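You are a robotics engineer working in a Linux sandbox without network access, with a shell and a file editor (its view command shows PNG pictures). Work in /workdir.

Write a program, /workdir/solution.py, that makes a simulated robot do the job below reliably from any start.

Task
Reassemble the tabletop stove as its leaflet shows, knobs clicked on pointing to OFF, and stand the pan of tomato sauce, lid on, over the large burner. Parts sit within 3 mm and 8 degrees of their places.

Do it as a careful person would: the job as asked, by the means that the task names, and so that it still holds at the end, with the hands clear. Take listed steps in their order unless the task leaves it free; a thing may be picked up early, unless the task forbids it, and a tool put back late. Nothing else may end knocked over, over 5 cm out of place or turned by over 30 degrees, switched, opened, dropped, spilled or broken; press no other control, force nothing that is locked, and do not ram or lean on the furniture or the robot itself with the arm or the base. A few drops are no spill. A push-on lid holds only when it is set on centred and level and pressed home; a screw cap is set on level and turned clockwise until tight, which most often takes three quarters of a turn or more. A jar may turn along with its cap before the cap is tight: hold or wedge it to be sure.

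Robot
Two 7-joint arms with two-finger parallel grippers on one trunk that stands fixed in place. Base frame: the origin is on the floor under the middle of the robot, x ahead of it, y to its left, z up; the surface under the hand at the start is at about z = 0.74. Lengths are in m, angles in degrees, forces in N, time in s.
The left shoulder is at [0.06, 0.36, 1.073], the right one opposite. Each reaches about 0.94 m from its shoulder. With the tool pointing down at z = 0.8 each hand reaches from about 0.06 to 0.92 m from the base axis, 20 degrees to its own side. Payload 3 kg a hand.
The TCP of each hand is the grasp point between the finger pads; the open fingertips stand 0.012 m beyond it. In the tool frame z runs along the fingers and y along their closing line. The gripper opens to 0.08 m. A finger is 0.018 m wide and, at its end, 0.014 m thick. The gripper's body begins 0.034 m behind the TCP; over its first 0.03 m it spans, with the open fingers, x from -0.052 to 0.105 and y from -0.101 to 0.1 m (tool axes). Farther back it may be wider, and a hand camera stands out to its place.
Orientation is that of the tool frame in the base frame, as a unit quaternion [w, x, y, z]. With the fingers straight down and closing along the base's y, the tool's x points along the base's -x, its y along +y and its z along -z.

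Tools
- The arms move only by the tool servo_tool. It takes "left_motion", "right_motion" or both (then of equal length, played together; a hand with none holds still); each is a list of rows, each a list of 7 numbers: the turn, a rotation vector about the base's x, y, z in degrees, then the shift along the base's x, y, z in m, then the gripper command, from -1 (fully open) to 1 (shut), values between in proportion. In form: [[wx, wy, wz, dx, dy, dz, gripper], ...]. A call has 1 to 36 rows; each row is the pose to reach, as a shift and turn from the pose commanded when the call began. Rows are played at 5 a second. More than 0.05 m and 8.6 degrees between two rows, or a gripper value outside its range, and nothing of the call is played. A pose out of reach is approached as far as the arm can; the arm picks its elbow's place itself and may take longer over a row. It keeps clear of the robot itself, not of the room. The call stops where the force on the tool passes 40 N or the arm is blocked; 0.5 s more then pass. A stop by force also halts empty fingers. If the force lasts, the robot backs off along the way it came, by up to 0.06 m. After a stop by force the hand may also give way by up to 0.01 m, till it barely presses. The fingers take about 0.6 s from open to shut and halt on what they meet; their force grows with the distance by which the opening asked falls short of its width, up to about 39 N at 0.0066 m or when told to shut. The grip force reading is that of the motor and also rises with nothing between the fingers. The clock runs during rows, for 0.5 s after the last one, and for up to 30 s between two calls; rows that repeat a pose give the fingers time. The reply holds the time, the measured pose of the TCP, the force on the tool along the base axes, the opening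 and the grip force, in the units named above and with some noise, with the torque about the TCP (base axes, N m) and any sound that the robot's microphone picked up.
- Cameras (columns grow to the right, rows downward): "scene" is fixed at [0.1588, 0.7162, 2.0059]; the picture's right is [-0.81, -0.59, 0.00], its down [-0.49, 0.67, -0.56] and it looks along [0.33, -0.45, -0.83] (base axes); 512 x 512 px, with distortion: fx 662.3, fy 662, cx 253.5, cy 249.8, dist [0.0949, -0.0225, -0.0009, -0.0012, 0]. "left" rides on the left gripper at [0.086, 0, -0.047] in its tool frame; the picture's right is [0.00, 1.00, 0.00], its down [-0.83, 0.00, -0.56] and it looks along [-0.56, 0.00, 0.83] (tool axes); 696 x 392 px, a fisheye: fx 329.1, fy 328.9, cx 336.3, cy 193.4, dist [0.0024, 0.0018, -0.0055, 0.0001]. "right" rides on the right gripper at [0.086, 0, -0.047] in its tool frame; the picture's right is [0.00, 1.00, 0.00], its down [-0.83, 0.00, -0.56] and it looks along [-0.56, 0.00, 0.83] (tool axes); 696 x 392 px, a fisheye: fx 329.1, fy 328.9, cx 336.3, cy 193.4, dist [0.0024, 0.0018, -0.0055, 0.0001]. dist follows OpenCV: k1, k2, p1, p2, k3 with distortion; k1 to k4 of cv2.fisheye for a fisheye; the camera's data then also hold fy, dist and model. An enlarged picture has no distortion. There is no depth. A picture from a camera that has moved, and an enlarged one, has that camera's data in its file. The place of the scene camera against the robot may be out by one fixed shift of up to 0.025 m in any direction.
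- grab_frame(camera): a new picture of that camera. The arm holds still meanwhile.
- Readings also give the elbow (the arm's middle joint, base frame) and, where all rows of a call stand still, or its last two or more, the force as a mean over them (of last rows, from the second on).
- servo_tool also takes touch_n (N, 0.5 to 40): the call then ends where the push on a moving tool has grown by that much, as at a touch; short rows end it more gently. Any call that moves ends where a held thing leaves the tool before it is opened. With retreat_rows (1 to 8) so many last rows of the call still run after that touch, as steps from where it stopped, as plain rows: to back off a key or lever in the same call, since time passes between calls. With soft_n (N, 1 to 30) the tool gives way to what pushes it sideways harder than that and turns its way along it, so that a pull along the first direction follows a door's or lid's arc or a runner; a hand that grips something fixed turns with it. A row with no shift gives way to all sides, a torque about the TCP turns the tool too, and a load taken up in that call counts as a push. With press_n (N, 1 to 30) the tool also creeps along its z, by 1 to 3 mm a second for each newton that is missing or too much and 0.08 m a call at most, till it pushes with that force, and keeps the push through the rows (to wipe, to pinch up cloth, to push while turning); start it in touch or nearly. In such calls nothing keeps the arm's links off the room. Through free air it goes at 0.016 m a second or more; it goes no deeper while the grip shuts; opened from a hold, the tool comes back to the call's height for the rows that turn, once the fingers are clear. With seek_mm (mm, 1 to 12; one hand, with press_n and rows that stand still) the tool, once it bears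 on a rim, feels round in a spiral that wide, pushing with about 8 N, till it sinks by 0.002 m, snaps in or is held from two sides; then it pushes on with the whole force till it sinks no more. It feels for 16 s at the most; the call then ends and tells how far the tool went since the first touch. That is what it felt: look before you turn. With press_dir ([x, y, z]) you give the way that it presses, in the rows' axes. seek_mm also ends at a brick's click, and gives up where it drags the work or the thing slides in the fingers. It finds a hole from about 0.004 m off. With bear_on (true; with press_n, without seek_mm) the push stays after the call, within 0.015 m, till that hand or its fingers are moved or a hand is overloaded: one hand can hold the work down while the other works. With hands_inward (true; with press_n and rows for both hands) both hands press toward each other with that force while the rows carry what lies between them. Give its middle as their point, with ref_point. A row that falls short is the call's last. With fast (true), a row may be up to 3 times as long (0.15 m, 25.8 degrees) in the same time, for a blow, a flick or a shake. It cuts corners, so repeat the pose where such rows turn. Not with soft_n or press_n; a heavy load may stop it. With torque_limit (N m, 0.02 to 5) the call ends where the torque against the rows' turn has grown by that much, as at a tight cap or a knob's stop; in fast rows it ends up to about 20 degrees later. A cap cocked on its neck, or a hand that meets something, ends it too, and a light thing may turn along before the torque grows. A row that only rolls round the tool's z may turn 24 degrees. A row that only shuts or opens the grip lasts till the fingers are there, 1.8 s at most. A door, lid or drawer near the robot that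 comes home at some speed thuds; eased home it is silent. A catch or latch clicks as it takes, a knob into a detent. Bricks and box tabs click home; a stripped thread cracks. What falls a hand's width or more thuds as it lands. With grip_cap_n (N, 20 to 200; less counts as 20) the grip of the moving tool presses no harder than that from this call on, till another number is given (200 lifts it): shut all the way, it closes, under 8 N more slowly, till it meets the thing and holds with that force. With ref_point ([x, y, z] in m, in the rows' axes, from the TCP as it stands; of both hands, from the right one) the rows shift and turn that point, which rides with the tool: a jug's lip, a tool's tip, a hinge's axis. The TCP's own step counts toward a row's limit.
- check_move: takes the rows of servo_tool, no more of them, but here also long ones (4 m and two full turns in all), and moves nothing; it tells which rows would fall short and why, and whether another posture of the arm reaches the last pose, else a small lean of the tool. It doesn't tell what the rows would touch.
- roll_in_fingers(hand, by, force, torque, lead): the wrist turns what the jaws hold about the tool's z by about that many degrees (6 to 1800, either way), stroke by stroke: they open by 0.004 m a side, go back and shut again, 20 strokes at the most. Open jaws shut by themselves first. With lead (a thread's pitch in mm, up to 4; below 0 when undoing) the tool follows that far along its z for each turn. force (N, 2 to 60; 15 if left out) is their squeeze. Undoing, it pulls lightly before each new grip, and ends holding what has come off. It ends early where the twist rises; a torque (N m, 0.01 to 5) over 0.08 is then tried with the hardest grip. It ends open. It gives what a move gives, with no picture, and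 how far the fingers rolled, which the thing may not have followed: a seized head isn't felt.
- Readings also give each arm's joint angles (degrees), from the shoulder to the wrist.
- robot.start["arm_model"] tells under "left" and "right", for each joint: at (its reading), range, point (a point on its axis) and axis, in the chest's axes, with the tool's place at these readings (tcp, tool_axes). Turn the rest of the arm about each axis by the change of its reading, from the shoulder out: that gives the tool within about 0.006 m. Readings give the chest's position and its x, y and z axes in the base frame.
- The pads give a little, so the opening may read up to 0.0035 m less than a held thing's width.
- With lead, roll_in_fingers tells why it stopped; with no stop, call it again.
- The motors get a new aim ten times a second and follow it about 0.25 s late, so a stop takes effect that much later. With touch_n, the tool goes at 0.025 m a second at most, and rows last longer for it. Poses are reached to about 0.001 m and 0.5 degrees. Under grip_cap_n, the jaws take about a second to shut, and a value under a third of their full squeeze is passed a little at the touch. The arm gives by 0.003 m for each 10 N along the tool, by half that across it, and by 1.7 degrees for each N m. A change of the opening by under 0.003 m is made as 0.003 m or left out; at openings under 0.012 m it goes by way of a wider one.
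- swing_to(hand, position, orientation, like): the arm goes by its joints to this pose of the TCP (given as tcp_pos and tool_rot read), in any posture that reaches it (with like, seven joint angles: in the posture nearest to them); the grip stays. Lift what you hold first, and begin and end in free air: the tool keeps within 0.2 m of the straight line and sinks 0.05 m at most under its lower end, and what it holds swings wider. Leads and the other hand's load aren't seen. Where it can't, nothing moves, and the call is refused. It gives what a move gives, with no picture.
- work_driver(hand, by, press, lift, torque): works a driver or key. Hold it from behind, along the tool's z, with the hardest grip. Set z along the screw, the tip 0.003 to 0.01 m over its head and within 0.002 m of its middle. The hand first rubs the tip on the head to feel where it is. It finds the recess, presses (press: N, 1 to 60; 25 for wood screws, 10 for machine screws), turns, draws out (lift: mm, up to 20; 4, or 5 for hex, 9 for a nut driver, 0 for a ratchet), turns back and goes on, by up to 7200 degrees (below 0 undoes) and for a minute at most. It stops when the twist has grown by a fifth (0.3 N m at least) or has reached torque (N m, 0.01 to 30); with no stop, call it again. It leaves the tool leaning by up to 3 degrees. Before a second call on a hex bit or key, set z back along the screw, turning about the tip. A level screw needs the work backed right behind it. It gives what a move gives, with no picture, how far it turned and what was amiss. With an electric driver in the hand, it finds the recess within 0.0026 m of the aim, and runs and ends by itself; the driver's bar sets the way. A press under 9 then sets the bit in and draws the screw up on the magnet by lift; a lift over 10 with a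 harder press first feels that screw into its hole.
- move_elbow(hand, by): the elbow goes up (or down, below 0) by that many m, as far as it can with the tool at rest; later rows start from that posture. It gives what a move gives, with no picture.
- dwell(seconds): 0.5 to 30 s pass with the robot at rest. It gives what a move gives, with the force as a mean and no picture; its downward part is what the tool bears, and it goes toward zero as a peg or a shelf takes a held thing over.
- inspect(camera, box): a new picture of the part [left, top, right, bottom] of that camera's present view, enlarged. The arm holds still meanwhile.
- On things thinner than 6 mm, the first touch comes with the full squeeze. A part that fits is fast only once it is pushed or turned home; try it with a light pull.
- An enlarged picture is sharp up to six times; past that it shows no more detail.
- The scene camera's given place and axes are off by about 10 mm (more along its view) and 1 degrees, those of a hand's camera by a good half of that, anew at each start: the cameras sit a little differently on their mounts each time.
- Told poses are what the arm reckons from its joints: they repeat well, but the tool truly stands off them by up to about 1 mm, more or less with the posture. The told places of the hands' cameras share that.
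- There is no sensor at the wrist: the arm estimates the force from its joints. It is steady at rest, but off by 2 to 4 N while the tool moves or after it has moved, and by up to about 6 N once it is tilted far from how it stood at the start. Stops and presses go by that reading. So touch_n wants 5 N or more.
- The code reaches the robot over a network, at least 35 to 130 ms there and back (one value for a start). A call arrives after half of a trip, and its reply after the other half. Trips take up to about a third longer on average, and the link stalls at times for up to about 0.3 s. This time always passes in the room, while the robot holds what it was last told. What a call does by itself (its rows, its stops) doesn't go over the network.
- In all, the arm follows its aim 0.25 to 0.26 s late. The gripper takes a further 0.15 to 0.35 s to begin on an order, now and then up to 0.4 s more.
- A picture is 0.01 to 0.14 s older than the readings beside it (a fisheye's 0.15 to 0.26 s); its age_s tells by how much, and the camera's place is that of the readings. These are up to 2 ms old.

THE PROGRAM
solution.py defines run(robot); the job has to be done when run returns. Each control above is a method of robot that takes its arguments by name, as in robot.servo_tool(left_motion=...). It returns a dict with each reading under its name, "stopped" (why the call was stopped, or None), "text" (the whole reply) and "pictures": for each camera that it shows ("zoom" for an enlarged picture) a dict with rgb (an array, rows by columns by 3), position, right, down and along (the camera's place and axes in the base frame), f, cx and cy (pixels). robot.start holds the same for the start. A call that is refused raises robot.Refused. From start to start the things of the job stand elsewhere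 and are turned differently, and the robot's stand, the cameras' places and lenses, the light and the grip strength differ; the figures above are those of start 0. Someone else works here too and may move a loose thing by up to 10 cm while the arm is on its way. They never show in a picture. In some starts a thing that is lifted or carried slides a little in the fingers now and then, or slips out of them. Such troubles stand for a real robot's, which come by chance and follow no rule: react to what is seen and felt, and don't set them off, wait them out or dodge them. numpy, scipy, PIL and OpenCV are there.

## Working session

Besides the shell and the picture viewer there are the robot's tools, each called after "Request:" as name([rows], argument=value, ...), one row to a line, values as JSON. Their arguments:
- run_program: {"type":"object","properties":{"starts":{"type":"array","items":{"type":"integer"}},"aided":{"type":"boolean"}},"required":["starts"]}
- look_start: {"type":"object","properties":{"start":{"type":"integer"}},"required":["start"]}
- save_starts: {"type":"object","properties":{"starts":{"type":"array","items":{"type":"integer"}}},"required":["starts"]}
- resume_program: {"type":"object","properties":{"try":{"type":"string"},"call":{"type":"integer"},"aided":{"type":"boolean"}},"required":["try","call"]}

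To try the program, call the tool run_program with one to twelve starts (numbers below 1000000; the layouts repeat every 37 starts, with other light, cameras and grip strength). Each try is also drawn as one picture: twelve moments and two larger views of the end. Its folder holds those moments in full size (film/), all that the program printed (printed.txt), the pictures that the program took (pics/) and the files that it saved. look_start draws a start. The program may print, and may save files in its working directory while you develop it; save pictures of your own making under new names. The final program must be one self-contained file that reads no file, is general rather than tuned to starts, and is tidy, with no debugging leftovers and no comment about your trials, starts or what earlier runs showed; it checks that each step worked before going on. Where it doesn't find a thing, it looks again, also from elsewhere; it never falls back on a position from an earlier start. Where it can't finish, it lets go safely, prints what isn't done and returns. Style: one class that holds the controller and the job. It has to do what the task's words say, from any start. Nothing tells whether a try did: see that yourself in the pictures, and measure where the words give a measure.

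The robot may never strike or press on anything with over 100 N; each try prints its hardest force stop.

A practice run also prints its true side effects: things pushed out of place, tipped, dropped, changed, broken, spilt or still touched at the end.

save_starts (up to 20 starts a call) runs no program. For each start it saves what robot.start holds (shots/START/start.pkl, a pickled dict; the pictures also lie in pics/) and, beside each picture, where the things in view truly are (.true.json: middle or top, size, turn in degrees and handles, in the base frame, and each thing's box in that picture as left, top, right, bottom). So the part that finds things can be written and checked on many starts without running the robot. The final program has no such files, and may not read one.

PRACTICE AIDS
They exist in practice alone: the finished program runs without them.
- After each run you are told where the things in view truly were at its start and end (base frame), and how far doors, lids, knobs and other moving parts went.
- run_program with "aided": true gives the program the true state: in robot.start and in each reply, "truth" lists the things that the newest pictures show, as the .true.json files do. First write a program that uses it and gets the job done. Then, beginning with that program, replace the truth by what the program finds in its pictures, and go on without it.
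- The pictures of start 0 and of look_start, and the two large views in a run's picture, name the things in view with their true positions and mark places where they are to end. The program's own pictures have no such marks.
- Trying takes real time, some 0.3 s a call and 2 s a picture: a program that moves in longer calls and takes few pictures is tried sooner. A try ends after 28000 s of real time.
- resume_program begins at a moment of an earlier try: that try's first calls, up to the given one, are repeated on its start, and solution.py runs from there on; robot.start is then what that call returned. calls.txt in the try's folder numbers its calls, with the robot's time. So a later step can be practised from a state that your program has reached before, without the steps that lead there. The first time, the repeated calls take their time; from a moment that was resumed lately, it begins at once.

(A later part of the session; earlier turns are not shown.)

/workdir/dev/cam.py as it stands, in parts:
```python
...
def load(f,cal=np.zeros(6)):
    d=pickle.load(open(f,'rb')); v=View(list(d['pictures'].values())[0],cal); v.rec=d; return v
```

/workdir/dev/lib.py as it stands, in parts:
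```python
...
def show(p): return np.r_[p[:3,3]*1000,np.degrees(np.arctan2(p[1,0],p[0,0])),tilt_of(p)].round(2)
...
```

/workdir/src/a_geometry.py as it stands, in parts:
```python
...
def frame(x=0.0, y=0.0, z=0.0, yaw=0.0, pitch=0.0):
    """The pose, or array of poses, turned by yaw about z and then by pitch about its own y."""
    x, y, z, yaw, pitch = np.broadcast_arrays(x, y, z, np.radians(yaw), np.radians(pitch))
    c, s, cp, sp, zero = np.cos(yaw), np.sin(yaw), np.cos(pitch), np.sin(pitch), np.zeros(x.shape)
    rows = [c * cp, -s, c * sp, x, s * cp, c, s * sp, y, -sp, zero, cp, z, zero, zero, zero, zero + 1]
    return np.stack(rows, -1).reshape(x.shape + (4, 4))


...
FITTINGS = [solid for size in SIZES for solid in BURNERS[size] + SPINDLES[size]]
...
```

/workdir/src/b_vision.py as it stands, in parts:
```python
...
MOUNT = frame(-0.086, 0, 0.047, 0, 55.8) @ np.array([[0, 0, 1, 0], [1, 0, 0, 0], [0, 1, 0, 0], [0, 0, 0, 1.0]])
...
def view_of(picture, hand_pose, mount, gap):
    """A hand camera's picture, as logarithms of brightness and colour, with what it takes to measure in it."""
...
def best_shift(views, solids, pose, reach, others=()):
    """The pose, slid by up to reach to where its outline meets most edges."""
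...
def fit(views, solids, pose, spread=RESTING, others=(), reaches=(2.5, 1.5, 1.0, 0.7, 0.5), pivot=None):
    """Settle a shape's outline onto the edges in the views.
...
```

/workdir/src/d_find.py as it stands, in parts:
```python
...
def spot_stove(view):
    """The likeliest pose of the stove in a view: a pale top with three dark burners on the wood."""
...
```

Request:
run_program(starts=[7,14,19,20,24,27,31,2,3,5], aided=true)

```text
start 7: the program ran to its end; ended at 830 s after 444 calls; force stops 0; side effects: none; picture: runs/014_start7/film.png
truly, at the start (base frame, m): tabletop stove middle [0.636, -0.102, 0.779], turned -96.0 degrees; mixer tube middle [0.791, 0.09, 0.755], turned -115.0 degrees; large burner crown middle [0.726, 0.336, 0.749], turned -78.0 degrees; large flame cap middle [0.813, -0.079, 0.745], turned -82.0 degrees; pan stand middle [0.574, 0.211, 0.766], turned -90.0 degrees; mixer tube middle [0.8, 0.016, 0.755], turned -72.0 degrees; medium burner crown middle [0.891, 0.279, 0.749], turned -102.0 degrees; medium flame cap middle [0.812, -0.201, 0.745], turned -93.0 degrees; pan stand middle [0.729, 0.216, 0.766], turned -95.0 degrees; mixer tube middle [0.786, -0.019, 0.755], turned -89.0 degrees; small burner crown middle [0.813, 0.373, 0.749], turned -28.0 degrees; small flame cap middle [0.818, -0.297, 0.745], turned -75.0 degrees; pan stand middle [0.544, 0.396, 0.766], turned -62.0 degrees; small sauce pan middle [0.85, -0.487, 0.762], turned -100.0 degrees; pan lid middle [0.677, -0.45, 0.759], turned -90.0 degrees; control knob middle [0.468, -0.361, 0.752], turned -71.0 degrees
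truly, at the end (base frame, m): tabletop stove middle [0.636, -0.102, 0.779], turned -96.0 degrees; large burner crown middle [0.674, 0.04, 0.815], turned -95.0 degrees; large flame cap middle [0.679, 0.039, 0.826], turned -107.0 degrees; pan stand middle [0.651, -0.249, 0.816], turned -96.0 degrees; medium burner crown middle [0.66, -0.104, 0.815], turned -95.0 degrees; medium flame cap middle [0.665, -0.105, 0.826], turned -98.0 degrees; pan stand middle [0.679, 0.039, 0.816], turned -96.0 degrees; small burner crown middle [0.646, -0.248, 0.815], turned -96.0 degrees; small flame cap middle [0.65, -0.249, 0.826], turned -94.0 degrees; pan stand middle [0.665, -0.105, 0.816], turned -95.0 degrees; small sauce pan middle [0.665, 0.092, 0.864], turned 104.0 degrees; pan lid middle [0.679, 0.039, 0.9], turned -85.0 degrees; control knob middle [0.577, 0.05, 0.805], turned -96.0 degrees; control knob middle [0.563, -0.095, 0.805], turned -96.0 degrees; control knob middle [0.549, -0.239, 0.805], turned -96.0 degrees; jar lid middle [0.57, 0.683, 0.747], turned -90.0 degrees

start 14: the program ran to its end; ended at 677 s after 371 calls; force stops 0; side effects: none; picture: runs/014_start14/film.png
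truly, at the start (base frame, m): tabletop stove middle [0.586, -0.116, 0.779], turned -89.0 degrees; mixer tube middle [0.731, -0.033, 0.755], turned -63.0 degrees; large burner crown middle [0.726, 0.343, 0.749], turned -70.0 degrees; large flame cap middle [0.769, -0.096, 0.745], turned -109.0 degrees; pan stand middle [0.609, 0.214, 0.766], turned -100.0 degrees; mixer tube middle [0.753, 0.031, 0.755], turned -99.0 degrees; medium burner crown middle [0.933, 0.303, 0.749], turned -98.0 degrees; medium flame cap middle [0.743, -0.253, 0.745], turned -103.0 degrees; pan stand middle [0.811, 0.207, 0.766], turned -95.0 degrees; mixer tube middle [0.818, 0.02, 0.755], turned -82.0 degrees; small burner crown middle [0.839, 0.336, 0.749], turned 5.0 degrees; small flame cap middle [0.81, -0.277, 0.745], turned -84.0 degrees; pan stand middle [0.598, 0.368, 0.766], turned -86.0 degrees; small sauce pan middle [0.898, -0.498, 0.762], turned -100.0 degrees; pan lid middle [0.699, -0.472, 0.759], turned -98.0 degrees; control knob middle [0.49, -0.407, 0.752], turned -71.0 degrees
truly, at the end (base frame, m): tabletop stove middle [0.586, -0.116, 0.779], turned -89.0 degrees; large burner crown middle [0.606, 0.029, 0.815], turned -89.0 degrees; large flame cap middle [0.611, 0.028, 0.826], turned -118.0 degrees; pan stand middle [0.617, -0.261, 0.816], turned -89.0 degrees; medium burner crown middle [0.61, -0.116, 0.815], turned -89.0 degrees; medium flame cap middle [0.614, -0.116, 0.826], turned -122.0 degrees; pan stand middle [0.614, -0.116, 0.816], turned -88.0 degrees; small burner crown middle [0.614, -0.261, 0.815], turned -89.0 degrees; small flame cap middle [0.618, -0.26, 0.826], turned -43.0 degrees; pan stand middle [0.61, 0.03, 0.816], turned -89.0 degrees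; small sauce pan middle [0.59, 0.079, 0.864], turned 111.0 degrees; pan lid middle [0.61, 0.028, 0.9], turned -97.0 degrees; control knob middle [0.512, -0.118, 0.805], turned -89.0 degrees; control knob middle [0.508, 0.027, 0.805], turned -89.0 degrees; control knob middle [0.515, -0.263, 0.805], turned -89.0 degrees; jar lid middle [0.57, 0.603, 0.747], turned -90.0 degrees

start 19: the program ran to its end; ended at 40 s after 21 calls; force stops 0; side effects: none; picture: runs/014_start19/film.png
truly, at the start (base frame, m): tabletop stove middle [0.611, -0.096, 0.779], turned -91.0 degrees; mixer tube middle [0.827, 0.071, 0.755], turned -75.0 degrees; large burner crown middle [0.67, 0.369, 0.749], turned -44.0 degrees; large flame cap middle [0.782, -0.141, 0.745], turned -97.0 degrees; pan stand middle [0.613, 0.216, 0.766], turned -85.0 degrees; mixer tube middle [0.755, -0.072, 0.755], turned -112.0 degrees; medium burner crown middle [0.937, 0.289, 0.749], turned -97.0 degrees; medium flame cap middle [0.769, -0.223, 0.745], turned -80.0 degrees; pan stand middle [0.76, 0.206, 0.766], turned -89.0 degrees; mixer tube middle [0.811, -0.058, 0.755], turned -58.0 degrees; small burner crown middle [0.801, 0.435, 0.749], turned -41.0 degrees; small flame cap middle [0.832, -0.317, 0.745], turned -101.0 degrees; pan stand middle [0.504, 0.379, 0.766], turned -62.0 degrees; small sauce pan middle [0.902, -0.501, 0.762], turned -114.0 degrees; pan lid middle [0.688, -0.439, 0.759], turned -91.0 degrees; control knob middle [0.504, -0.39, 0.752], turned -95.0 degrees
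truly, at the end (base frame, m): tabletop stove middle [0.611, -0.096, 0.779], turned -91.0 degrees; mixer tube middle [0.827, 0.071, 0.755], turned -75.0 degrees; large burner crown middle [0.67, 0.369, 0.749], turned -44.0 degrees; large flame cap middle [0.782, -0.141, 0.745], turned -97.0 degrees; pan stand middle [0.613, 0.216, 0.766], turned -85.0 degrees; mixer tube middle [0.755, -0.072, 0.755], turned -112.0 degrees; medium burner crown middle [0.937, 0.289, 0.749], turned -97.0 degrees; medium flame cap middle [0.769, -0.223, 0.745], turned -80.0 degrees; pan stand middle [0.76, 0.206, 0.766], turned -89.0 degrees; mixer tube middle [0.811, -0.058, 0.755], turned -58.0 degrees; small burner crown middle [0.801, 0.435, 0.749], turned -41.0 degrees; small flame cap middle [0.832, -0.317, 0.745], turned -101.0 degrees; pan stand middle [0.504, 0.379, 0.766], turned -62.0 degrees; small sauce pan middle [0.902, -0.501, 0.762], turned -114.0 degrees; pan lid middle [0.688, -0.439, 0.759], turned -91.0 degrees; control knob middle [0.504, -0.39, 0.752], turned -95.0 degrees

    self.survey()
    ~~~~~~~~~~~^^
  File "solution.py", line 949, in survey
    self.calibrate()
    ~~~~~~~~~~~~~~^^
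  File "solution.py", line 932, in calibrate
    raise Trouble(f"the {self.hand} camera cannot make out the stove")
<run_path>.Trouble: the right camera cannot make out the stove

start 20: the program ran to its end; ended at 634 s after 344 calls; force stops 0; side effects: none; picture: runs/014_start20/film.png
truly, at the start (base frame, m): tabletop stove middle [0.604, -0.104, 0.779], turned -95.0 degrees; mixer tube middle [0.837, 0.105, 0.755], turned -72.0 degrees; large burner crown middle [0.726, 0.343, 0.749], turned -70.0 degrees; large flame cap middle [0.787, -0.073, 0.745], turned -91.0 degrees; pan stand middle [0.535, 0.216, 0.766], turned -94.0 degrees; mixer tube middle [0.765, -0.017, 0.755], turned -95.0 degrees; medium burner crown middle [0.932, 0.277, 0.749], turned -92.0 degrees; medium flame cap middle [0.8, -0.15, 0.745], turned -81.0 degrees; pan stand middle [0.744, 0.215, 0.766], turned -80.0 degrees; mixer tube middle [0.811, 0.017, 0.755], turned -93.0 degrees; small burner crown middle [0.842, 0.349, 0.749], turned -46.0 degrees; small flame cap middle [0.821, -0.257, 0.745], turned -97.0 degrees; pan stand middle [0.589, 0.373, 0.766], turned -102.0 degrees; small sauce pan middle [0.906, -0.509, 0.762], turned -94.0 degrees; pan lid middle [0.678, -0.45, 0.759], turned -87.0 degrees; control knob middle [0.56, -0.402, 0.752], turned -84.0 degrees
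truly, at the end (base frame, m): tabletop stove middle [0.604, -0.104, 0.779], turned -95.0 degrees; large burner crown middle [0.642, 0.037, 0.815], turned -95.0 degrees; large flame cap middle [0.646, 0.037, 0.826], turned -96.0 degrees; pan stand middle [0.632, -0.107, 0.816], turned -95.0 degrees; medium burner crown middle [0.627, -0.106, 0.815], turned -96.0 degrees; medium flame cap middle [0.632, -0.107, 0.826], turned -88.0 degrees; pan stand middle [0.646, 0.037, 0.816], turned -96.0 degrees; small burner crown middle [0.615, -0.251, 0.815], turned -95.0 degrees; small flame cap middle [0.62, -0.251, 0.826], turned -111.0 degrees; pan stand middle [0.619, -0.251, 0.816], turned -96.0 degrees; small sauce pan middle [0.906, -0.509, 0.762], turned -94.0 degrees; pan lid middle [0.678, -0.45, 0.759], turned -87.0 degrees; control knob middle [0.544, 0.047, 0.805], turned -96.0 degrees; control knob middle [0.517, -0.242, 0.805], turned -96.0 degrees; control knob middle [0.531, -0.097, 0.805], turned -96.0 degrees; stove leaflet middle [0.963, -0.114, 0.873], turned -92.0 degrees
^^^^^^^^
  File "solution.py", line 1254, in advance
    part, place, plan = self.choose(places)
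                        ~~~~~~~~~~~^^^^^^^^
  File "solution.py", line 1232, in choose
    raise Trouble(f"there is no way to carry the {part.kind}")
<run_path>.Trouble: there is no way to carry the pan

start 24: the program ran to its end; ended at 67 s after 38 calls; force stops 0; side effects: none; picture: runs/014_start24/film.png
truly, at the start (base frame, m): tabletop stove middle [0.629, -0.127, 0.779], turned -92.0 degrees; mixer tube middle [0.827, 0.007, 0.755], turned -79.0 degrees; large burner crown middle [0.667, 0.394, 0.749], turned -106.0 degrees; large flame cap middle [0.813, -0.094, 0.745], turned -95.0 degrees; pan stand middle [0.504, 0.19, 0.766], turned -101.0 degrees; mixer tube middle [0.836, -0.025, 0.755], turned -78.0 degrees; medium burner crown middle [0.876, 0.338, 0.749], turned -139.0 degrees; medium flame cap middle [0.811, -0.205, 0.745], turned -92.0 degrees; pan stand middle [0.824, 0.199, 0.766], turned -122.0 degrees; mixer tube middle [0.782, -0.013, 0.755], turned -79.0 degrees; small burner crown middle [0.756, 0.416, 0.749], turned -8.0 degrees; small flame cap middle [0.829, -0.312, 0.745], turned -72.0 degrees; pan stand middle [0.509, 0.399, 0.766], turned -112.0 degrees; small sauce pan middle [0.865, -0.502, 0.762], turned -90.0 degrees; pan lid middle [0.68, -0.466, 0.759], turned -84.0 degrees; control knob middle [0.449, -0.341, 0.752], turned -96.0 degrees
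truly, at the end (base frame, m): tabletop stove middle [0.629, -0.127, 0.779], turned -92.0 degrees; mixer tube middle [0.827, 0.007, 0.755], turned -79.0 degrees; large burner crown middle [0.667, 0.394, 0.749], turned -106.0 degrees; large flame cap middle [0.813, -0.094, 0.745], turned -95.0 degrees; pan stand middle [0.504, 0.19, 0.766], turned -101.0 degrees; mixer tube middle [0.836, -0.025, 0.755], turned -78.0 degrees; medium burner crown middle [0.876, 0.338, 0.749], turned -139.0 degrees; medium flame cap middle [0.811, -0.205, 0.745], turned -92.0 degrees; pan stand middle [0.824, 0.199, 0.766], turned -122.0 degrees; mixer tube middle [0.782, -0.013, 0.755], turned -79.0 degrees; small burner crown middle [0.756, 0.416, 0.749], turned -8.0 degrees; small flame cap middle [0.829, -0.312, 0.745], turned -72.0 degrees; pan stand middle [0.509, 0.399, 0.766], turned -112.0 degrees; small sauce pan middle [0.865, -0.502, 0.762], turned -90.0 degrees; pan lid middle [0.68, -0.466, 0.759], turned -84.0 degrees; control knob middle [0.449, -0.341, 0.752], turned -96.0 degrees
304, in call
    r = getattr(robot, name)(**kw)
           ~~~~~~~~~~~~^^
Refused: row 1 steps farther than a row can; nothing moved

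start 27: the program ran to its end; ended at 802 s after 422 calls; force stops 0; side effects: none; picture: runs/014_start27/film.png
truly, at the start (base frame, m): tabletop stove middle [0.594, -0.126, 0.779], turned -84.0 degrees; mixer tube middle [0.8, 0.097, 0.755], turned -54.0 degrees; large burner crown middle [0.723, 0.339, 0.749], turned -82.0 degrees; large flame cap middle [0.773, -0.135, 0.745], turned -95.0 degrees; pan stand middle [0.61, 0.198, 0.766], turned -86.0 degrees; mixer tube middle [0.781, 0.055, 0.755], turned -64.0 degrees; medium burner crown middle [0.925, 0.33, 0.749], turned -159.0 degrees; medium flame cap middle [0.768, -0.226, 0.745], turned -89.0 degrees; pan stand middle [0.834, 0.199, 0.766], turned -82.0 degrees; mixer tube middle [0.807, 0.005, 0.755], turned -98.0 degrees; small burner crown middle [0.824, 0.358, 0.749], turned -43.0 degrees; small flame cap middle [0.819, -0.313, 0.745], turned -85.0 degrees; pan stand middle [0.591, 0.401, 0.766], turned -74.0 degrees; small sauce pan middle [0.817, -0.507, 0.763], turned -91.0 degrees; pan lid middle [0.677, -0.45, 0.759], turned -90.0 degrees; control knob middle [0.533, -0.393, 0.752], turned -72.0 degrees
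truly, at the end (base frame, m): tabletop stove middle [0.594, -0.126, 0.779], turned -84.0 degrees; large burner crown middle [0.604, 0.02, 0.815], turned -86.0 degrees; large flame cap middle [0.608, 0.02, 0.826], turned -100.0 degrees; pan stand middle [0.636, -0.267, 0.816], turned -85.0 degrees; medium burner crown middle [0.618, -0.125, 0.815], turned -85.0 degrees; medium flame cap middle [0.623, -0.125, 0.826], turned -73.0 degrees; pan stand middle [0.622, -0.124, 0.816], turned -85.0 degrees; small burner crown middle [0.632, -0.267, 0.815], turned -83.0 degrees; small flame cap middle [0.637, -0.267, 0.826], turned -158.0 degrees; pan stand middle [0.608, 0.02, 0.816], turned -85.0 degrees; small sauce pan middle [0.594, 0.071, 0.864], turned 107.0 degrees; pan lid middle [0.61, 0.019, 0.9], turned -93.0 degrees; control knob middle [0.521, -0.134, 0.805], turned -84.0 degrees; control knob middle [0.506, 0.011, 0.805], turned -85.0 degrees; control knob middle [0.535, -0.278, 0.805], turned -84.0 degrees; screw band middle [0.666, 0.52, 0.75], turned -90.0 degrees

start 31: the program ran to its end; ended at 82 s after 40 calls; force stops 0; side effects: none; picture: runs/014_start31/film.png
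truly, at the start (base frame, m): tabletop stove middle [0.636, -0.1, 0.779], turned -94.0 degrees; mixer tube middle [0.837, 0.064, 0.755], turned -88.0 degrees; large burner crown middle [0.665, 0.376, 0.749], turned -105.0 degrees; large flame cap middle [0.817, -0.124, 0.745], turned -87.0 degrees; pan stand middle [0.606, 0.205, 0.766], turned -88.0 degrees; mixer tube middle [0.833, -0.017, 0.755], turned -78.0 degrees; medium burner crown middle [0.88, 0.338, 0.749], turned -115.0 degrees; medium flame cap middle [0.8, -0.213, 0.745], turned -86.0 degrees; pan stand middle [0.756, 0.219, 0.766], turned -85.0 degrees; mixer tube middle [0.78, -0.042, 0.755], turned -80.0 degrees; small burner crown middle [0.802, 0.432, 0.749], turned -30.0 degrees; small flame cap middle [0.822, -0.291, 0.745], turned -79.0 degrees; pan stand middle [0.515, 0.385, 0.766], turned -88.0 degrees; small sauce pan middle [0.898, -0.489, 0.762], turned -112.0 degrees; pan lid middle [0.685, -0.468, 0.759], turned -92.0 degrees; control knob middle [0.45, -0.33, 0.752], turned -96.0 degrees
truly, at the end (base frame, m): tabletop stove middle [0.636, -0.1, 0.779], turned -94.0 degrees; mixer tube middle [0.837, 0.064, 0.755], turned -88.0 degrees; large burner crown middle [0.665, 0.376, 0.749], turned -105.0 degrees; large flame cap middle [0.817, -0.124, 0.745], turned -87.0 degrees; pan stand middle [0.606, 0.205, 0.766], turned -88.0 degrees; mixer tube middle [0.833, -0.017, 0.755], turned -78.0 degrees; medium burner crown middle [0.88, 0.338, 0.749], turned -115.0 degrees; medium flame cap middle [0.8, -0.213, 0.745], turned -86.0 degrees; pan stand middle [0.756, 0.219, 0.766], turned -85.0 degrees; mixer tube middle [0.78, -0.042, 0.755], turned -80.0 degrees; small burner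 crown middle [0.802, 0.432, 0.749], turned -30.0 degrees; small flame cap middle [0.822, -0.291, 0.745], turned -79.0 degrees; pan stand middle [0.515, 0.385, 0.766], turned -88.0 degrees; small sauce pan middle [0.898, -0.489, 0.762], turned -112.0 degrees; pan lid middle [0.685, -0.468, 0.759], turned -92.0 degrees; control knob middle [0.45, -0.33, 0.752], turned -96.0 degrees
n
    self.survey()
    ~~~~~~~~~~~^^
  File "solution.py", line 949, in survey
    self.calibrate()
    ~~~~~~~~~~~~~~^^
  File "solution.py", line 932, in calibrate
    raise Trouble(f"the {self.hand} camera cannot make out the stove")
<run_path>.Trouble: the left camera cannot make out the stove

start 2: the program ran to its end; ended at 843 s after 437 calls; force stops 0; side effects: none; picture: runs/014_start2/film.png
truly, at the start (base frame, m): tabletop stove middle [0.59, -0.111, 0.779], turned -94.0 degrees; mixer tube middle [0.835, 0.016, 0.755], turned -121.0 degrees; large burner crown middle [0.662, 0.382, 0.749], turned -80.0 degrees; large flame cap middle [0.788, -0.114, 0.745], turned -81.0 degrees; pan stand middle [0.604, 0.217, 0.766], turned -97.0 degrees; mixer tube middle [0.753, -0.002, 0.755], turned -55.0 degrees; medium burner crown middle [0.878, 0.308, 0.749], turned -128.0 degrees; medium flame cap middle [0.811, -0.207, 0.745], turned -112.0 degrees; pan stand middle [0.83, 0.184, 0.766], turned -83.0 degrees; mixer tube middle [0.795, 0.06, 0.755], turned -57.0 degrees; small burner crown middle [0.82, 0.434, 0.749], turned -52.0 degrees; small flame cap middle [0.755, -0.294, 0.745], turned -106.0 degrees; pan stand middle [0.542, 0.388, 0.766], turned -94.0 degrees; small sauce pan middle [0.894, -0.491, 0.762], turned -114.0 degrees; pan lid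 middle [0.681, -0.485, 0.759], turned -83.0 degrees; control knob middle [0.499, -0.381, 0.752], turned -57.0 degrees
truly, at the end (base frame, m): tabletop stove middle [0.59, -0.111, 0.779], turned -94.0 degrees; large burner crown middle [0.624, 0.032, 0.815], turned -94.0 degrees; large flame cap middle [0.628, 0.031, 0.826], turned -85.0 degrees; pan stand middle [0.609, -0.258, 0.816], turned -94.0 degrees; medium burner crown middle [0.613, -0.113, 0.815], turned -94.0 degrees; medium flame cap middle [0.618, -0.114, 0.826], turned -136.0 degrees; pan stand middle [0.618, -0.114, 0.816], turned -94.0 degrees; small burner crown middle [0.604, -0.258, 0.815], turned -94.0 degrees; small flame cap middle [0.609, -0.258, 0.826], turned -102.0 degrees; pan stand middle [0.628, 0.032, 0.816], turned -94.0 degrees; small sauce pan middle [0.613, 0.083, 0.864], turned 106.0 degrees; pan lid middle [0.628, 0.031, 0.9], turned -87.0 degrees; control knob middle [0.516, -0.106, 0.805], turned -94.0 degrees; control knob middle [0.526, 0.039, 0.805], turned -94.0 degrees; control knob middle [0.506, -0.251, 0.805], turned -94.0 degrees; jar lid middle [0.57, 0.603, 0.747], turned -90.0 degrees

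start 3: the program ran to its end; ended at 762 s after 407 calls; force stops 0; side effects: none; picture: runs/014_start3/film.png
truly, at the start (base frame, m): tabletop stove middle [0.624, -0.117, 0.779], turned -86.0 degrees; mixer tube middle [0.815, 0.105, 0.755], turned -108.0 degrees; large burner crown middle [0.726, 0.343, 0.749], turned -70.0 degrees; large flame cap middle [0.818, -0.115, 0.745], turned -82.0 degrees; pan stand middle [0.575, 0.208, 0.766], turned -84.0 degrees; mixer tube middle [0.814, 0.04, 0.755], turned -88.0 degrees; medium burner crown middle [0.896, 0.299, 0.749], turned -108.0 degrees; medium flame cap middle [0.826, -0.199, 0.745], turned -98.0 degrees; pan stand middle [0.744, 0.227, 0.766], turned -90.0 degrees; mixer tube middle [0.806, -0.019, 0.755], turned -63.0 degrees; small burner crown middle [0.868, 0.415, 0.749], turned -40.0 degrees; small flame cap middle [0.782, -0.312, 0.745], turned -86.0 degrees; pan stand middle [0.58, 0.381, 0.766], turned -58.0 degrees; small sauce pan middle [0.825, -0.511, 0.762], turned -91.0 degrees; pan lid middle [0.673, -0.45, 0.759], turned -92.0 degrees; control knob middle [0.445, -0.356, 0.752], turned -43.0 degrees
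truly, at the end (base frame, m): tabletop stove middle [0.624, -0.117, 0.779], turned -86.0 degrees; large burner crown middle [0.638, 0.03, 0.815], turned -86.0 degrees; large flame cap middle [0.643, 0.03, 0.826], turned -88.0 degrees; pan stand middle [0.662, -0.259, 0.816], turned -86.0 degrees; medium burner crown middle [0.648, -0.116, 0.815], turned -86.0 degrees; medium flame cap middle [0.653, -0.116, 0.826], turned -115.0 degrees; pan stand middle [0.642, 0.029, 0.816], turned -86.0 degrees; small burner crown middle [0.658, -0.26, 0.815], turned -86.0 degrees; small flame cap middle [0.663, -0.26, 0.826], turned -82.0 degrees; pan stand middle [0.652, -0.115, 0.816], turned -86.0 degrees; small sauce pan middle [0.621, 0.08, 0.864], turned 113.0 degrees; pan lid middle [0.643, 0.029, 0.9], turned -89.0 degrees; control knob middle [0.54, 0.023, 0.805], turned -86.0 degrees; control knob middle [0.55, -0.122, 0.805], turned -86.0 degrees; control knob middle [0.56, -0.267, 0.805], turned -86.0 degrees; jar lid middle [0.57, 0.603, 0.747], turned -90.0 degrees

start 5: the program ran to its end; ended at 703 s after 383 calls; force stops 1, the hardest at 40 N; side effects: none; picture: runs/014_start5/film.png
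truly, at the start (base frame, m): tabletop stove middle [0.627, -0.101, 0.779], turned -93.0 degrees; mixer tube middle [0.768, 0.078, 0.755], turned -106.0 degrees; large burner crown middle [0.687, 0.384, 0.749], turned -69.0 degrees; large flame cap middle [0.803, -0.145, 0.745], turned -100.0 degrees; pan stand middle [0.571, 0.22, 0.766], turned -94.0 degrees; mixer tube middle [0.782, -0.049, 0.755], turned -115.0 degrees; medium burner crown middle [0.867, 0.25, 0.749], turned -151.0 degrees; medium flame cap middle [0.801, -0.239, 0.745], turned -74.0 degrees; pan stand middle [0.733, 0.217, 0.766], turned -91.0 degrees; mixer tube middle [0.835, -0.021, 0.755], turned -115.0 degrees; small burner crown middle [0.811, 0.449, 0.749], turned -24.0 degrees; small flame cap middle [0.792, -0.313, 0.745], turned -84.0 degrees; pan stand middle [0.542, 0.383, 0.766], turned -67.0 degrees; small sauce pan middle [0.877, -0.489, 0.762], turned -102.0 degrees; pan lid middle [0.684, -0.446, 0.759], turned -83.0 degrees; control knob middle [0.566, -0.37, 0.752], turned -60.0 degrees
truly, at the end (base frame, m): tabletop stove middle [0.627, -0.101, 0.779], turned -93.0 degrees; large burner crown middle [0.659, 0.042, 0.818], turned -93.0 degrees; large flame cap middle [0.663, 0.042, 0.829], turned -102.0 degrees; pan stand middle [0.646, -0.248, 0.816], turned -93.0 degrees; medium burner crown middle [0.65, -0.103, 0.815], turned -93.0 degrees; medium flame cap middle [0.655, -0.103, 0.826], turned -88.0 degrees; pan stand middle [0.655, -0.102, 0.816], turned -93.0 degrees; small burner crown middle [0.642, -0.248, 0.815], turned -93.0 degrees; small flame cap middle [0.647, -0.248, 0.826], turned -76.0 degrees; pan stand middle [0.663, 0.042, 0.816], turned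 -94.0 degrees; small sauce pan middle [0.647, 0.094, 0.864], turned 107.0 degrees; pan lid middle [0.664, 0.042, 0.9], turned -87.0 degrees; control knob middle [0.553, -0.097, 0.805], turned -94.0 degrees; control knob middle [0.561, 0.048, 0.805], turned -93.0 degrees; control knob middle [0.545, -0.242, 0.805], turned -93.0 degrees; jar lid middle [0.57, 0.603, 0.747], turned -90.0 degrees
```

```bash
cd /workdir; python3 dev/sum.py runs/014_start*; head -3 runs/014_start{19,24,31}/dbg.txt | cut -c1-160
```

```text
== runs/014_start14 371 calls; checks 17 max xy 1.4 min found 0.66 jams 0 seeks 0
== runs/014_start19 21 calls; checks 0 max xy 0 min found 0 jams 0 seeks 0
== runs/014_start2 437 calls; checks 17 max xy 0.8 min found 0.63 jams 6 seeks 2
   [134] TROUBLE something has been moved 
      [149]    hold [ 0.6 -0.1 -2.6] [-0.4 -0.5  1.4] 0.77 246
   [159] TROUBLE the medium crown does not go into its place 
      [163]    hold [-1.3  0.1  0.1] [-0.6 -8.6 -0.5] 0.84 257
      [327]    hold [-0.9 -0.2  2. ] [0.3 0.8 0. ] 0.47 288
      [329]    hold [0.1 0.1 1.5] [-0.3  1.1  0. ] 0.52 313
   [336]    miss [ 0.2 -0.1 -3. ] [-0.4 -0.   0.1] 
   [339] TROUBLE the stand does not go into its place 
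   [340]    miss [ 2.1 -0.1  2.8] [-0.  -0.  -0.1] 
      [344]    hold [ 1.   0.  -3.6] [0.  0.2 0.1] 0.92 292
== runs/014_start20 344 calls; checks 15 max xy 0.9 min found 0.66 jams 1 seeks 0
      [124]    hold [0.1 0.1 0.4] [-0.6 -0.1 -4.9] 0.72 200
   [307] TROUBLE the stand slipped out of the fingers at [0.57 0.41 0.91] 
   [319] TROUBLE the stand slipped out of the fingers at [0.56 0.44 0.88] 
   [341] TROUBLE there is no way to carry the pan 
   [344] TROUBLE there is no way to carry the pan 
   [344] TROUBLE there is no way to carry the pan 
   [344] TROUBLE there is no way to carry the pan 
   [344] TROUBLE there is no way to carry the pan 
   [344] TROUBLE there is no way to carry the pan 
   [344] TROUBLE there is no way to carry the pan 
== runs/014_start24 38 calls; checks 0 max xy 0 min found 0 jams 0 seeks 0
   [33]    miss [ 54.5 -15.1 -15.1] [ 13.   19.9 -66. ] 
   [35]    miss [64.8 27.9  2.4] [-15.8  18.2  83.3] 
   [37]    miss [-14.8  44.3 -14.1] [-28.1   3.9  79. ] 
== runs/014_start27 422 calls; checks 18 max xy 2.1 min found 0.64 jams 4 seeks 2
   [176] TROUBLE the large cap is not between the fingers 
   [405] TROUBLE the lid does not sit right 
== runs/014_start3 407 calls; checks 17 max xy 1.2 min found 0.6 jams 1 seeks 0
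   [124] TROUBLE the medium crown is not between the fingers 
   [258] TROUBLE something has been moved 
== runs/014_start31 40 calls; checks 0 max xy 0 min found 0 jams 0 seeks 0
== runs/014_start5 383 calls; checks 17 max xy 1.2 min found 0.41 jams 2 seeks 1
== runs/014_start7 444 calls; checks 19 max xy 0.9 min found 0.58 jams 3 seeks 1
   [115] TROUBLE the large crown does not sit right 
   [135] TROUBLE the large crown does not sit right 
      [182]    hold [-0.4  0.  -0. ] [-0.4 -6.8  0.2] 0.39 216
      [184]    hold [-0.9 -0.   0.3] [-0.7 -4.  -1.2] 0.42 224
   [191] TROUBLE the small crown does not go into its place 
      [195]    hold [ 1.   0.1 -3. ] [ 0.4 -1.9  2.2] 0.81 223
==> runs/014_start19/dbg.txt <==
Traceback (most recent call last):
  File "solution.py", line 1313, in run
    _run(Logged())

==> runs/014_start24/dbg.txt <==
[21] right calibrated [ 629.2 -127.3  789.8   -2.2    0.1] 2.01 [0.84, 0.82, 0.82, 0.49, 0.79, 0.81]
[33]    miss [ 54.5 -15.1 -15.1] [ 13.   19.9 -66. ]
[35]    miss [64.8 27.9  2.4] [-15.8  18.2  83.3]

==> runs/014_start31/dbg.txt <==
[21] right calibrated [ 635.3 -100.1  789.5   -3.8    0.1] 0.59 [0.84, 0.82, 0.83, 0.83, 0.8, 0.81]
Traceback (most recent call last):
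  File "solution.py", line 1313, in run
```

```bash
cd /workdir && ls runs/014_start19/pics | head -30; cat dev/mont.py; python3 - <<'EOF'
import pickle,numpy as np
for n in (24,31):
    st,log=pickle.load(open(f'runs/014_start{n}/log.pkl','rb'))
    print(n,'start',st['left_tcp_pos'],st['left_joint angles'])
    for i,(nm,kw,r) in enumerate(log,1):
        if 'left_motion' in kw and 'left_tcp_pos' in r: print(i,len(kw['left_motion']),np.round(kw['left_motion'][-1],2).tolist(),r['left_tcp_pos'],r['left_joint angles'],[l for l in r['text'].split('\n') if 'short' in l or 'limit' in l][:1])
EOF
```

```text
000_left.json
000_left.png
000_right.json
000_right.png
000_scene.json
000_scene.png
003_right.json
003_right.png
006_right.json
006_right.png
008_right.json
008_right.png
011_right.json
011_right.png
013_zoom.json
013_zoom.png
016_zoom.json
016_zoom.png
018_zoom.json
018_zoom.png
021_zoom.json
021_zoom.png
023_zoom.json
023_zoom.png
026_zoom.json
026_zoom.png
import sys,cv2,numpy as np
def mont(ims,cols,scale=1.0):
    ims=[cv2.resize(i,None,fx=scale,fy=scale,interpolation=cv2.INTER_AREA if scale<1 else cv2.INTER_CUBIC) if scale!=1 else i for i in ims]
    h=max(i.shape[0] for i in ims);w=max(i.shape[1] for i in ims)
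    rows=(len(ims)+cols-1)//cols
    o=np.zeros((rows*h,cols*w,3),np.uint8)
    for k,i in enumerate(ims):
        r,c=divmod(k,cols); o[r*h:r*h+i.shape[0],c*w:c*w+i.shape[1]]=i
    return o
if __name__=='__main__':
    out,cols,scale=sys.argv[1],int(sys.argv[2]),float(sys.argv[3])
    ims=[]
    for f in sys.argv[4:]:
        i=cv2.imread(f); cv2.putText(i,f[-28:],(3,12),0,0.4,(0,255,255),1); ims.append(i)
    cv2.imwrite(out,mont(ims,cols,scale))
24 start [0.5457, 0.2342, 1.0153] [7.3, -4.0, 7.2, 132.0, 0.6, 52.0, 14.0]
1 12 [0.0, 0.0, 0.0, -0.19, 0.35, 0.03, -1.0] [0.3593, 0.58, 1.0501] [-14.4, -32.0, -21.0, 151.3, -12.6, 59.6, -26.1] []
23 11 [0.0, 0.0, -0.0, 0.1, -0.28, -0.06, -1.0] [0.4602, 0.3, 0.9899] [4.3, -18.2, 4.3, 151.2, 1.9, 46.9, 7.1] []
25 11 [0.0, 0.0, 0.0, 0.28, 0.08, 0.0, -1.0] [0.7403, 0.3798, 0.9904] [-1.4, 27.3, -0.3, 92.5, 0.2, 60.3, -1.8] []
27 11 [0.0, 0.0, -0.0, 0.02, -0.28, -0.0, -1.0] [0.7594, 0.1004, 0.9895] [17.4, 41.2, 4.3, 69.8, -3.1, 69.1, 21.7] []
29 12 [0.0, 0.0, -20.0, -0.18, -0.28, -0.06, -1.0] [0.5814, -0.1837, 0.925] [38.8, 46.9, 11.0, 70.2, -9.1, 63.7, 30.5] []
31 7 [8.34, 23.53, 0.08, 0.07, 0.14, -0.02, -1.0] [0.6456, -0.0451, 0.9083] [30.7, 74.7, 10.1, 19.6, -3.1, 109.8, 15.2] []
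33 17 [8.29, -25.32, 73.57, -0.05, -0.04, 0.02, -1.0] [0.644, -0.0518, 0.9096] [31.8, 81.9, 10.5, 6.1, -1.7, 112.8, 22.9] ['left hand out of reach, approached as far as the arm can: row 3 (row 3: joint 4 at its end (1 is at the shoulder); short by 0.004 m and 4.0 degrees)']
35 19 [-20.49, -14.04, -86.83, -0.02, 0.07, -0.0, -1.0] [0.6447, -0.0497, 0.9106] [32.3, 81.4, 9.6, 6.8, -2.8, 112.9, 19.4] ['left hand out of reach, approached as far as the arm can: row 2 (row 2: joint 4 at its end (1 is at the shoulder); short by 0.005 m and 4.0 degrees)']
37 19 [-5.03, -2.4, -87.13, -0.05, -0.01, 0.01, -1.0] [0.6441, -0.0504, 0.911] [32.5, 81.2, 9.4, 7.1, -3.2, 113.0, 16.1] ['left hand out of reach, approached as far as the arm can: row 2 (row 2: joint 4 at its end (1 is at the shoulder); short by 0.005 m and 4.0 degrees)']
31 start [0.5721, 0.2297, 1.078] [6.9, -3.6, 7.2, 121.7, 0.5, 61.8, 13.9]
1 12 [0.0, 0.0, 0.0, -0.21, 0.35, -0.03, -1.0] [0.3594, 0.5804, 1.0499] [-14.3, -32.1, -21.2, 151.3, -12.7, 59.6, -26.0] []
23 11 [0.0, 0.0, -0.0, 0.1, -0.28, -0.06, -1.0] [0.4603, 0.2994, 0.9901] [4.4, -18.3, 4.2, 151.3, 1.8, 46.9, 7.2] []
25 11 [0.0, 0.0, 0.0, 0.28, 0.08, -0.0, -1.0] [0.7397, 0.3801, 0.9901] [-1.3, 27.2, -0.5, 92.6, 0.2, 60.2, -1.9] []
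27 11 [0.0, 0.0, -0.0, 0.02, -0.28, -0.0, -1.0] [0.76, 0.1004, 0.9899] [17.5, 41.4, 4.2, 69.5, -3.0, 69.3, 21.7] []
29 12 [0.0, 0.0, -20.0, -0.17, -0.26, -0.07, -1.0] [0.5854, -0.1564, 0.9249] [36.4, 42.9, 11.1, 77.4, -8.7, 60.3, 28.9] []
31 7 [8.73, 23.69, 0.13, 0.07, 0.14, -0.02, -1.0] [0.6562, -0.0186, 0.9081] [27.0, 64.3, 10.1, 38.9, -3.5, 101.9, 13.5] []
33 17 [8.19, -25.95, 73.65, -0.05, -0.04, 0.02, -1.0] [0.6085, -0.0605, 0.924] [39.7, 33.7, -2.6, 92.3, 1.7, 54.1, 91.5] []
35 31 [0.12, 0.1, -154.92, 0.03, 0.11, -0.02, -1.0] [0.637, 0.0465, 0.9074] [8.7, 31.3, 22.3, 102.2, -15.3, 49.2, -61.7] []
37 19 [7.84, -10.53, -89.96, -0.0, -0.15, 0.02, -1.0] [0.6345, -0.101, 0.9297] [13.0, 42.2, 33.8, 87.7, -37.0, 50.2, -129.8] []
39 18 [-6.65, 11.02, 79.84, 0.03, 0.16, 0.08, -1.0] [0.6619, 0.0587, 1.0067] [5.2, 27.1, 25.5, 93.4, -12.9, 62.4, -75.6] []
```

```bash
cd /workdir && python3 dev/mont.py view/a.png 6 0.4 runs/014_start19/pics/*zoom.png $(ls runs/014_start31/pics/*zoom.png) && python3 -c "
import cv2;print(cv2.imread('view/a.png').shape)"
```

```text
(834, 1668, 3)
```

View /workdir/view/a.png

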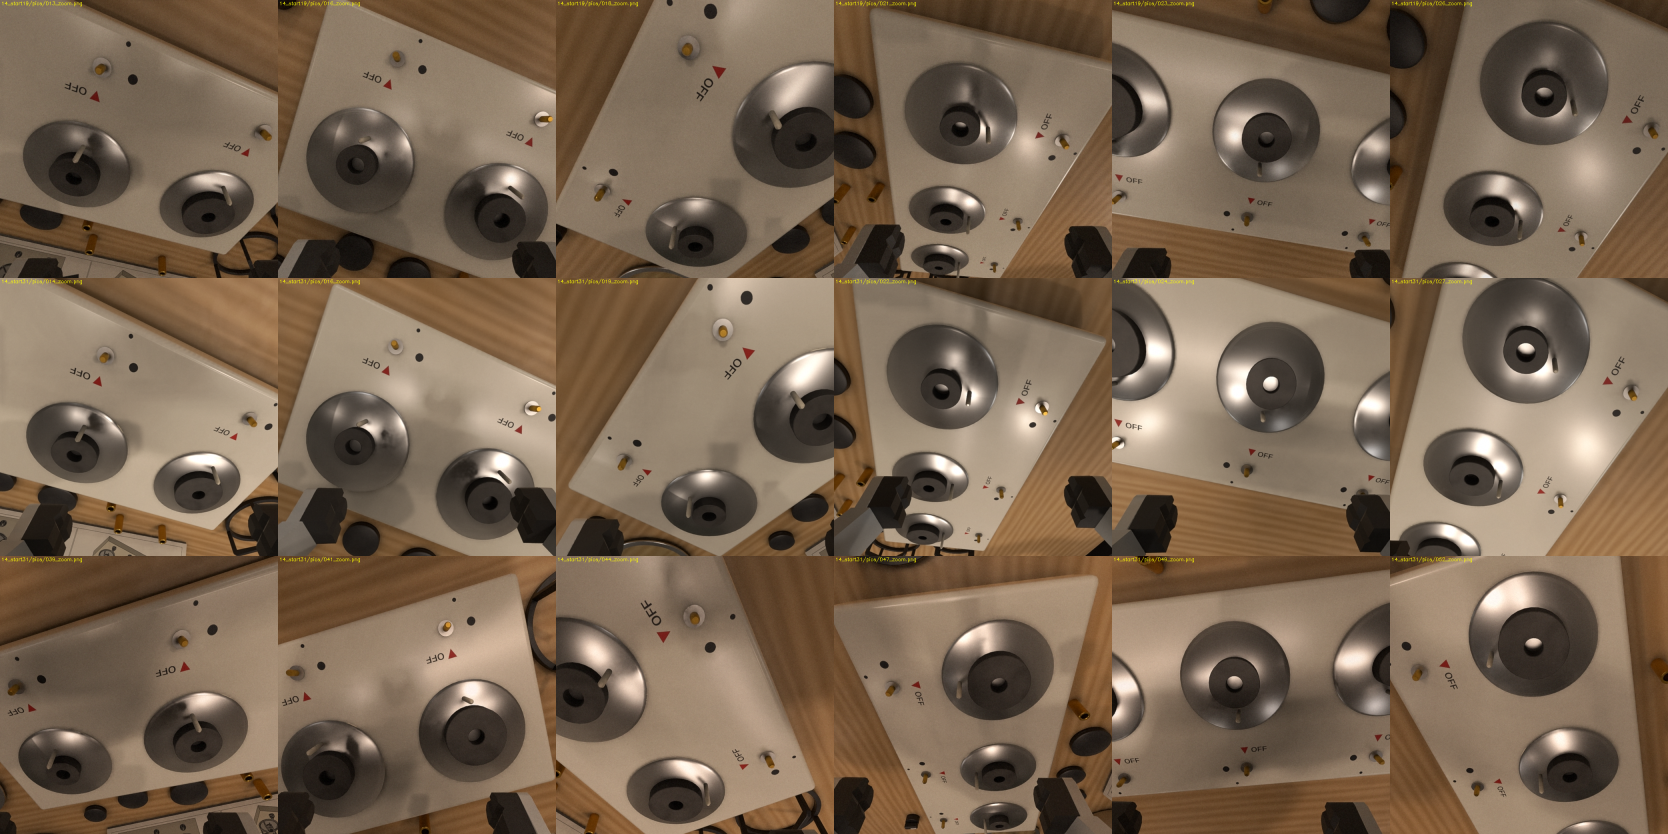

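```bash
cd /workdir && cat > dev/replay.py <<'EOF'
from lib import *
class Done(Exception): pass
def load(d):
    st,log=pickle.load(open(d+'/log.pkl','rb'))
    files=[f for f in sorted(glob.glob(d+'/pics/*.png'),key=lambda f:int(f.split('/')[-1].split('_')[0])) if not f.split('/')[-1].startswith('000')]
    k=0
    for n,kw,r in log:
        for c,p in r.get('pictures',{}).items():
            if k<len(files): assert c in files[k],(c,files[k]); p['file']=files[k]
            k+=1
    return st,log
def rgb(r):
    for p in r.get('pictures',{}).values():
        if 'rgb' not in p: p['rgb']=cv2.imread(p['file'])[...,::-1].copy()
    return r
class Fake:
    class Refused(Exception): pass
    def __init__(s,d,stop=None): s.start,s.log=load(d); s.i=0; s.stop=stop or len(s.log)
    def __getattr__(s,name):
        def call(**kw):
            if s.i>=s.stop: raise Done()
            while name!='servo_tool' and s.log[s.i][0]=='servo_tool':
                s.job.readings.update(s.log[s.i][2]); s.i+=1
            n,k,r=s.log[s.i]
            if n!=name and name=='servo_tool': return {**s.job.readings,'stopped':None,'heard':''}
            assert n==name,(s.i,n,name)
            s.i+=1
            return rgb(r)
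        return call
VERBOSE=[True]
def log(*a):
    if VERBOSE[0]: print(f'[{ROBOT.i}]',*a)
def view_at(log_,i,hand,mount):
    n,kw,r=log_[i-1]; prev=[x[2] for x in log_[:i] if f'{hand}_tcp_pos' in x[2]][-1]
    w,x,y,z=prev[f'{hand}_tool_rot']; P=frame(*prev[f'{hand}_tcp_pos']); P[:3,:3]=Rotation.from_quat([x,y,z,w]).as_matrix()*[-1,1,-1]
    return view_of(list(rgb(r)['pictures'].values())[0],P,mount,prev[f'{hand}_finger_gap'])
EOF
cat > dev/t_cal2.py <<'EOF'
from replay import *
for d,hand,first,calls in (('runs/014_start19','right',3,range(10,22)),('runs/014_start31','left',3,range(29,41)),('runs/014_start24','right',3,range(10,22))):
    st,L=load(d); n=int(d.split('start')[1])
    i0=[i for i,(nm,kw,r) in enumerate(L,1) if nm=='grab_frame'][0]
    sp=spot_stove(view_at(L,i0,'right',MOUNT))
    T=[t for t in st['truth'] if 'tabletop' in t['name']][0]; true=frame(*T['centre'][:2],0.79,T['yaw']+90)
    print(d,'spot',show(sp.pose),sp.score,'true',show(true))
    for i in calls:
        if L[i-1][0]=='inspect':
            v=view_at(L,i,hand,MOUNT); p0=sp.pose if hand=='right' else true
            out=[]
            for reach in (0.02,0.035):
                g=best_shift([v],FITTINGS,p0,reach); f=fit([v],FITTINGS,g,(0.01,0.01,0.01,1,1,3),reaches=(5,4,2.5,1.5,1,0.7,0.5))
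                out+=[((g-p0)[:2,3]*1000).round(),show(f.pose).round(1),round(f.found,2)]
            print('  ',i,*out)
EOF
python3 dev/t_cal2.py
```

```text
runs/014_start19 spot [620. -95. 790.   0.   0.] 1.5097352 true [611. -96. 790.  -1.   0.]
   11 [-7.  2.] [611.2 -94.6 791.9  -0.7   0.6] 0.39 [-6.  0.] [610.7 -94.9 795.2  -1.1   1.2] 0.4
   13 [-8.  3.] [611.5 -92.2 794.1  -0.4   0.8] 0.4 [-6.  3.] [615.3 -92.8 800.9  -1.5   0.2] 0.74
   15 [-8.  0.] [612.2 -94.6 791.3  -1.4   0.4] 0.39 [-9.  0.] [612.2 -94.6 791.3  -1.4   0.6] 0.39
   17 [-13.   5.] [608.4 -97.1 797.2  -0.7   1.6] 0.45 [-15.   6.] [607.2 -97.3 797.3  -0.3   1.6] 0.43
   19 [-12.  -2.] [609.  -98.2 800.5  -1.6   1.5] 0.65 [-12.  -3.] [609.  -98.2 801.5  -1.5   1.1] 0.7
   21 [-12.   3.] [609.8 -96.9 801.7  -1.3   0.3] 0.8 [-15.   6.] [609.8 -96.9 801.7  -1.3   0.3] 0.8
runs/014_start31 spot [ 625. -100.  790.   -3.    0.] 1.593342 true [ 636. -100.  790.   -4.    0.]
   30 [-2. -5.] [ 634.7 -105.6  790.4   -4.9    0.9] 0.37 [ 0. -6.] [ 633.3 -105.4  798.9   -4.     2.2] 0.47
   32 [ 0. -5.] [ 635.8 -107.1  797.1   -3.9    1.2] 0.65 [ 0. -9.] [ 635.6 -107.3  800.6   -3.9    0.2] 0.85
   34 [ 5. -3.] [ 640.5 -104.3  794.5   -3.9    1.3] 0.36 [ 6. -3.] [ 640.6 -104.9  800.4   -4.     1.7] 0.52
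   36 [-7.  3.] [629.  -97.2 789.4  -3.8   0.1] 0.39 [-9.  0.] [629.1 -96.5 796.2  -3.8   1.8] 0.54
   38 [0. 7.] [636.2 -93.  800.   -3.8   0.6] 0.71 [0. 6.] [636.2 -93.  799.5  -3.8   1.1] 0.67
   40 [-8.  0.] [629.8 -96.6 801.   -3.9   0.2] 0.82 [-9.  0.] [629.8 -96.6 801.   -3.9   0.2] 0.82
runs/014_start24 spot [ 620. -120.  790.   -3.    0.] 1.5335956 true [ 629. -127.  790.   -2.    0.]
   11 [ 0. -3.] [ 626.3 -123.9  781.4   -2.3    0.6] 0.84 [ 0. -3.] [ 626.3 -123.9  781.4   -2.3    0.6] 0.84
   13 [ 5. -5.] [ 624.1 -125.1  783.5   -2.4    0.5] 0.82 [ 3. -3.] [ 624.1 -125.1  783.5   -2.4    0.5] 0.82
   15 [8. 3.] [ 632.  -123.7  782.7   -2.3    0.6] 0.82 [9. 3.] [ 632.  -123.7  782.7   -2.3    0.6] 0.82
   17 [  8. -15.] [ 625.6 -129.4  783.6   -2.2    0.9] 0.49 [  9. -15.] [ 625.8 -129.4  785.1   -2.2    1.2] 0.47
   19 [ 15. -10.] [ 633.1 -130.9  782.6   -2.5    0.6] 0.79 [ 15. -12.] [ 633.1 -130.9  782.6   -2.5    0.6] 0.79
   21 [  7. -17.] [ 624.6 -130.6  781.1   -2.2    0.7] 0.81 [  9. -18.] [ 624.6 -130.6  781.1   -2.2    0.7] 0.81
```

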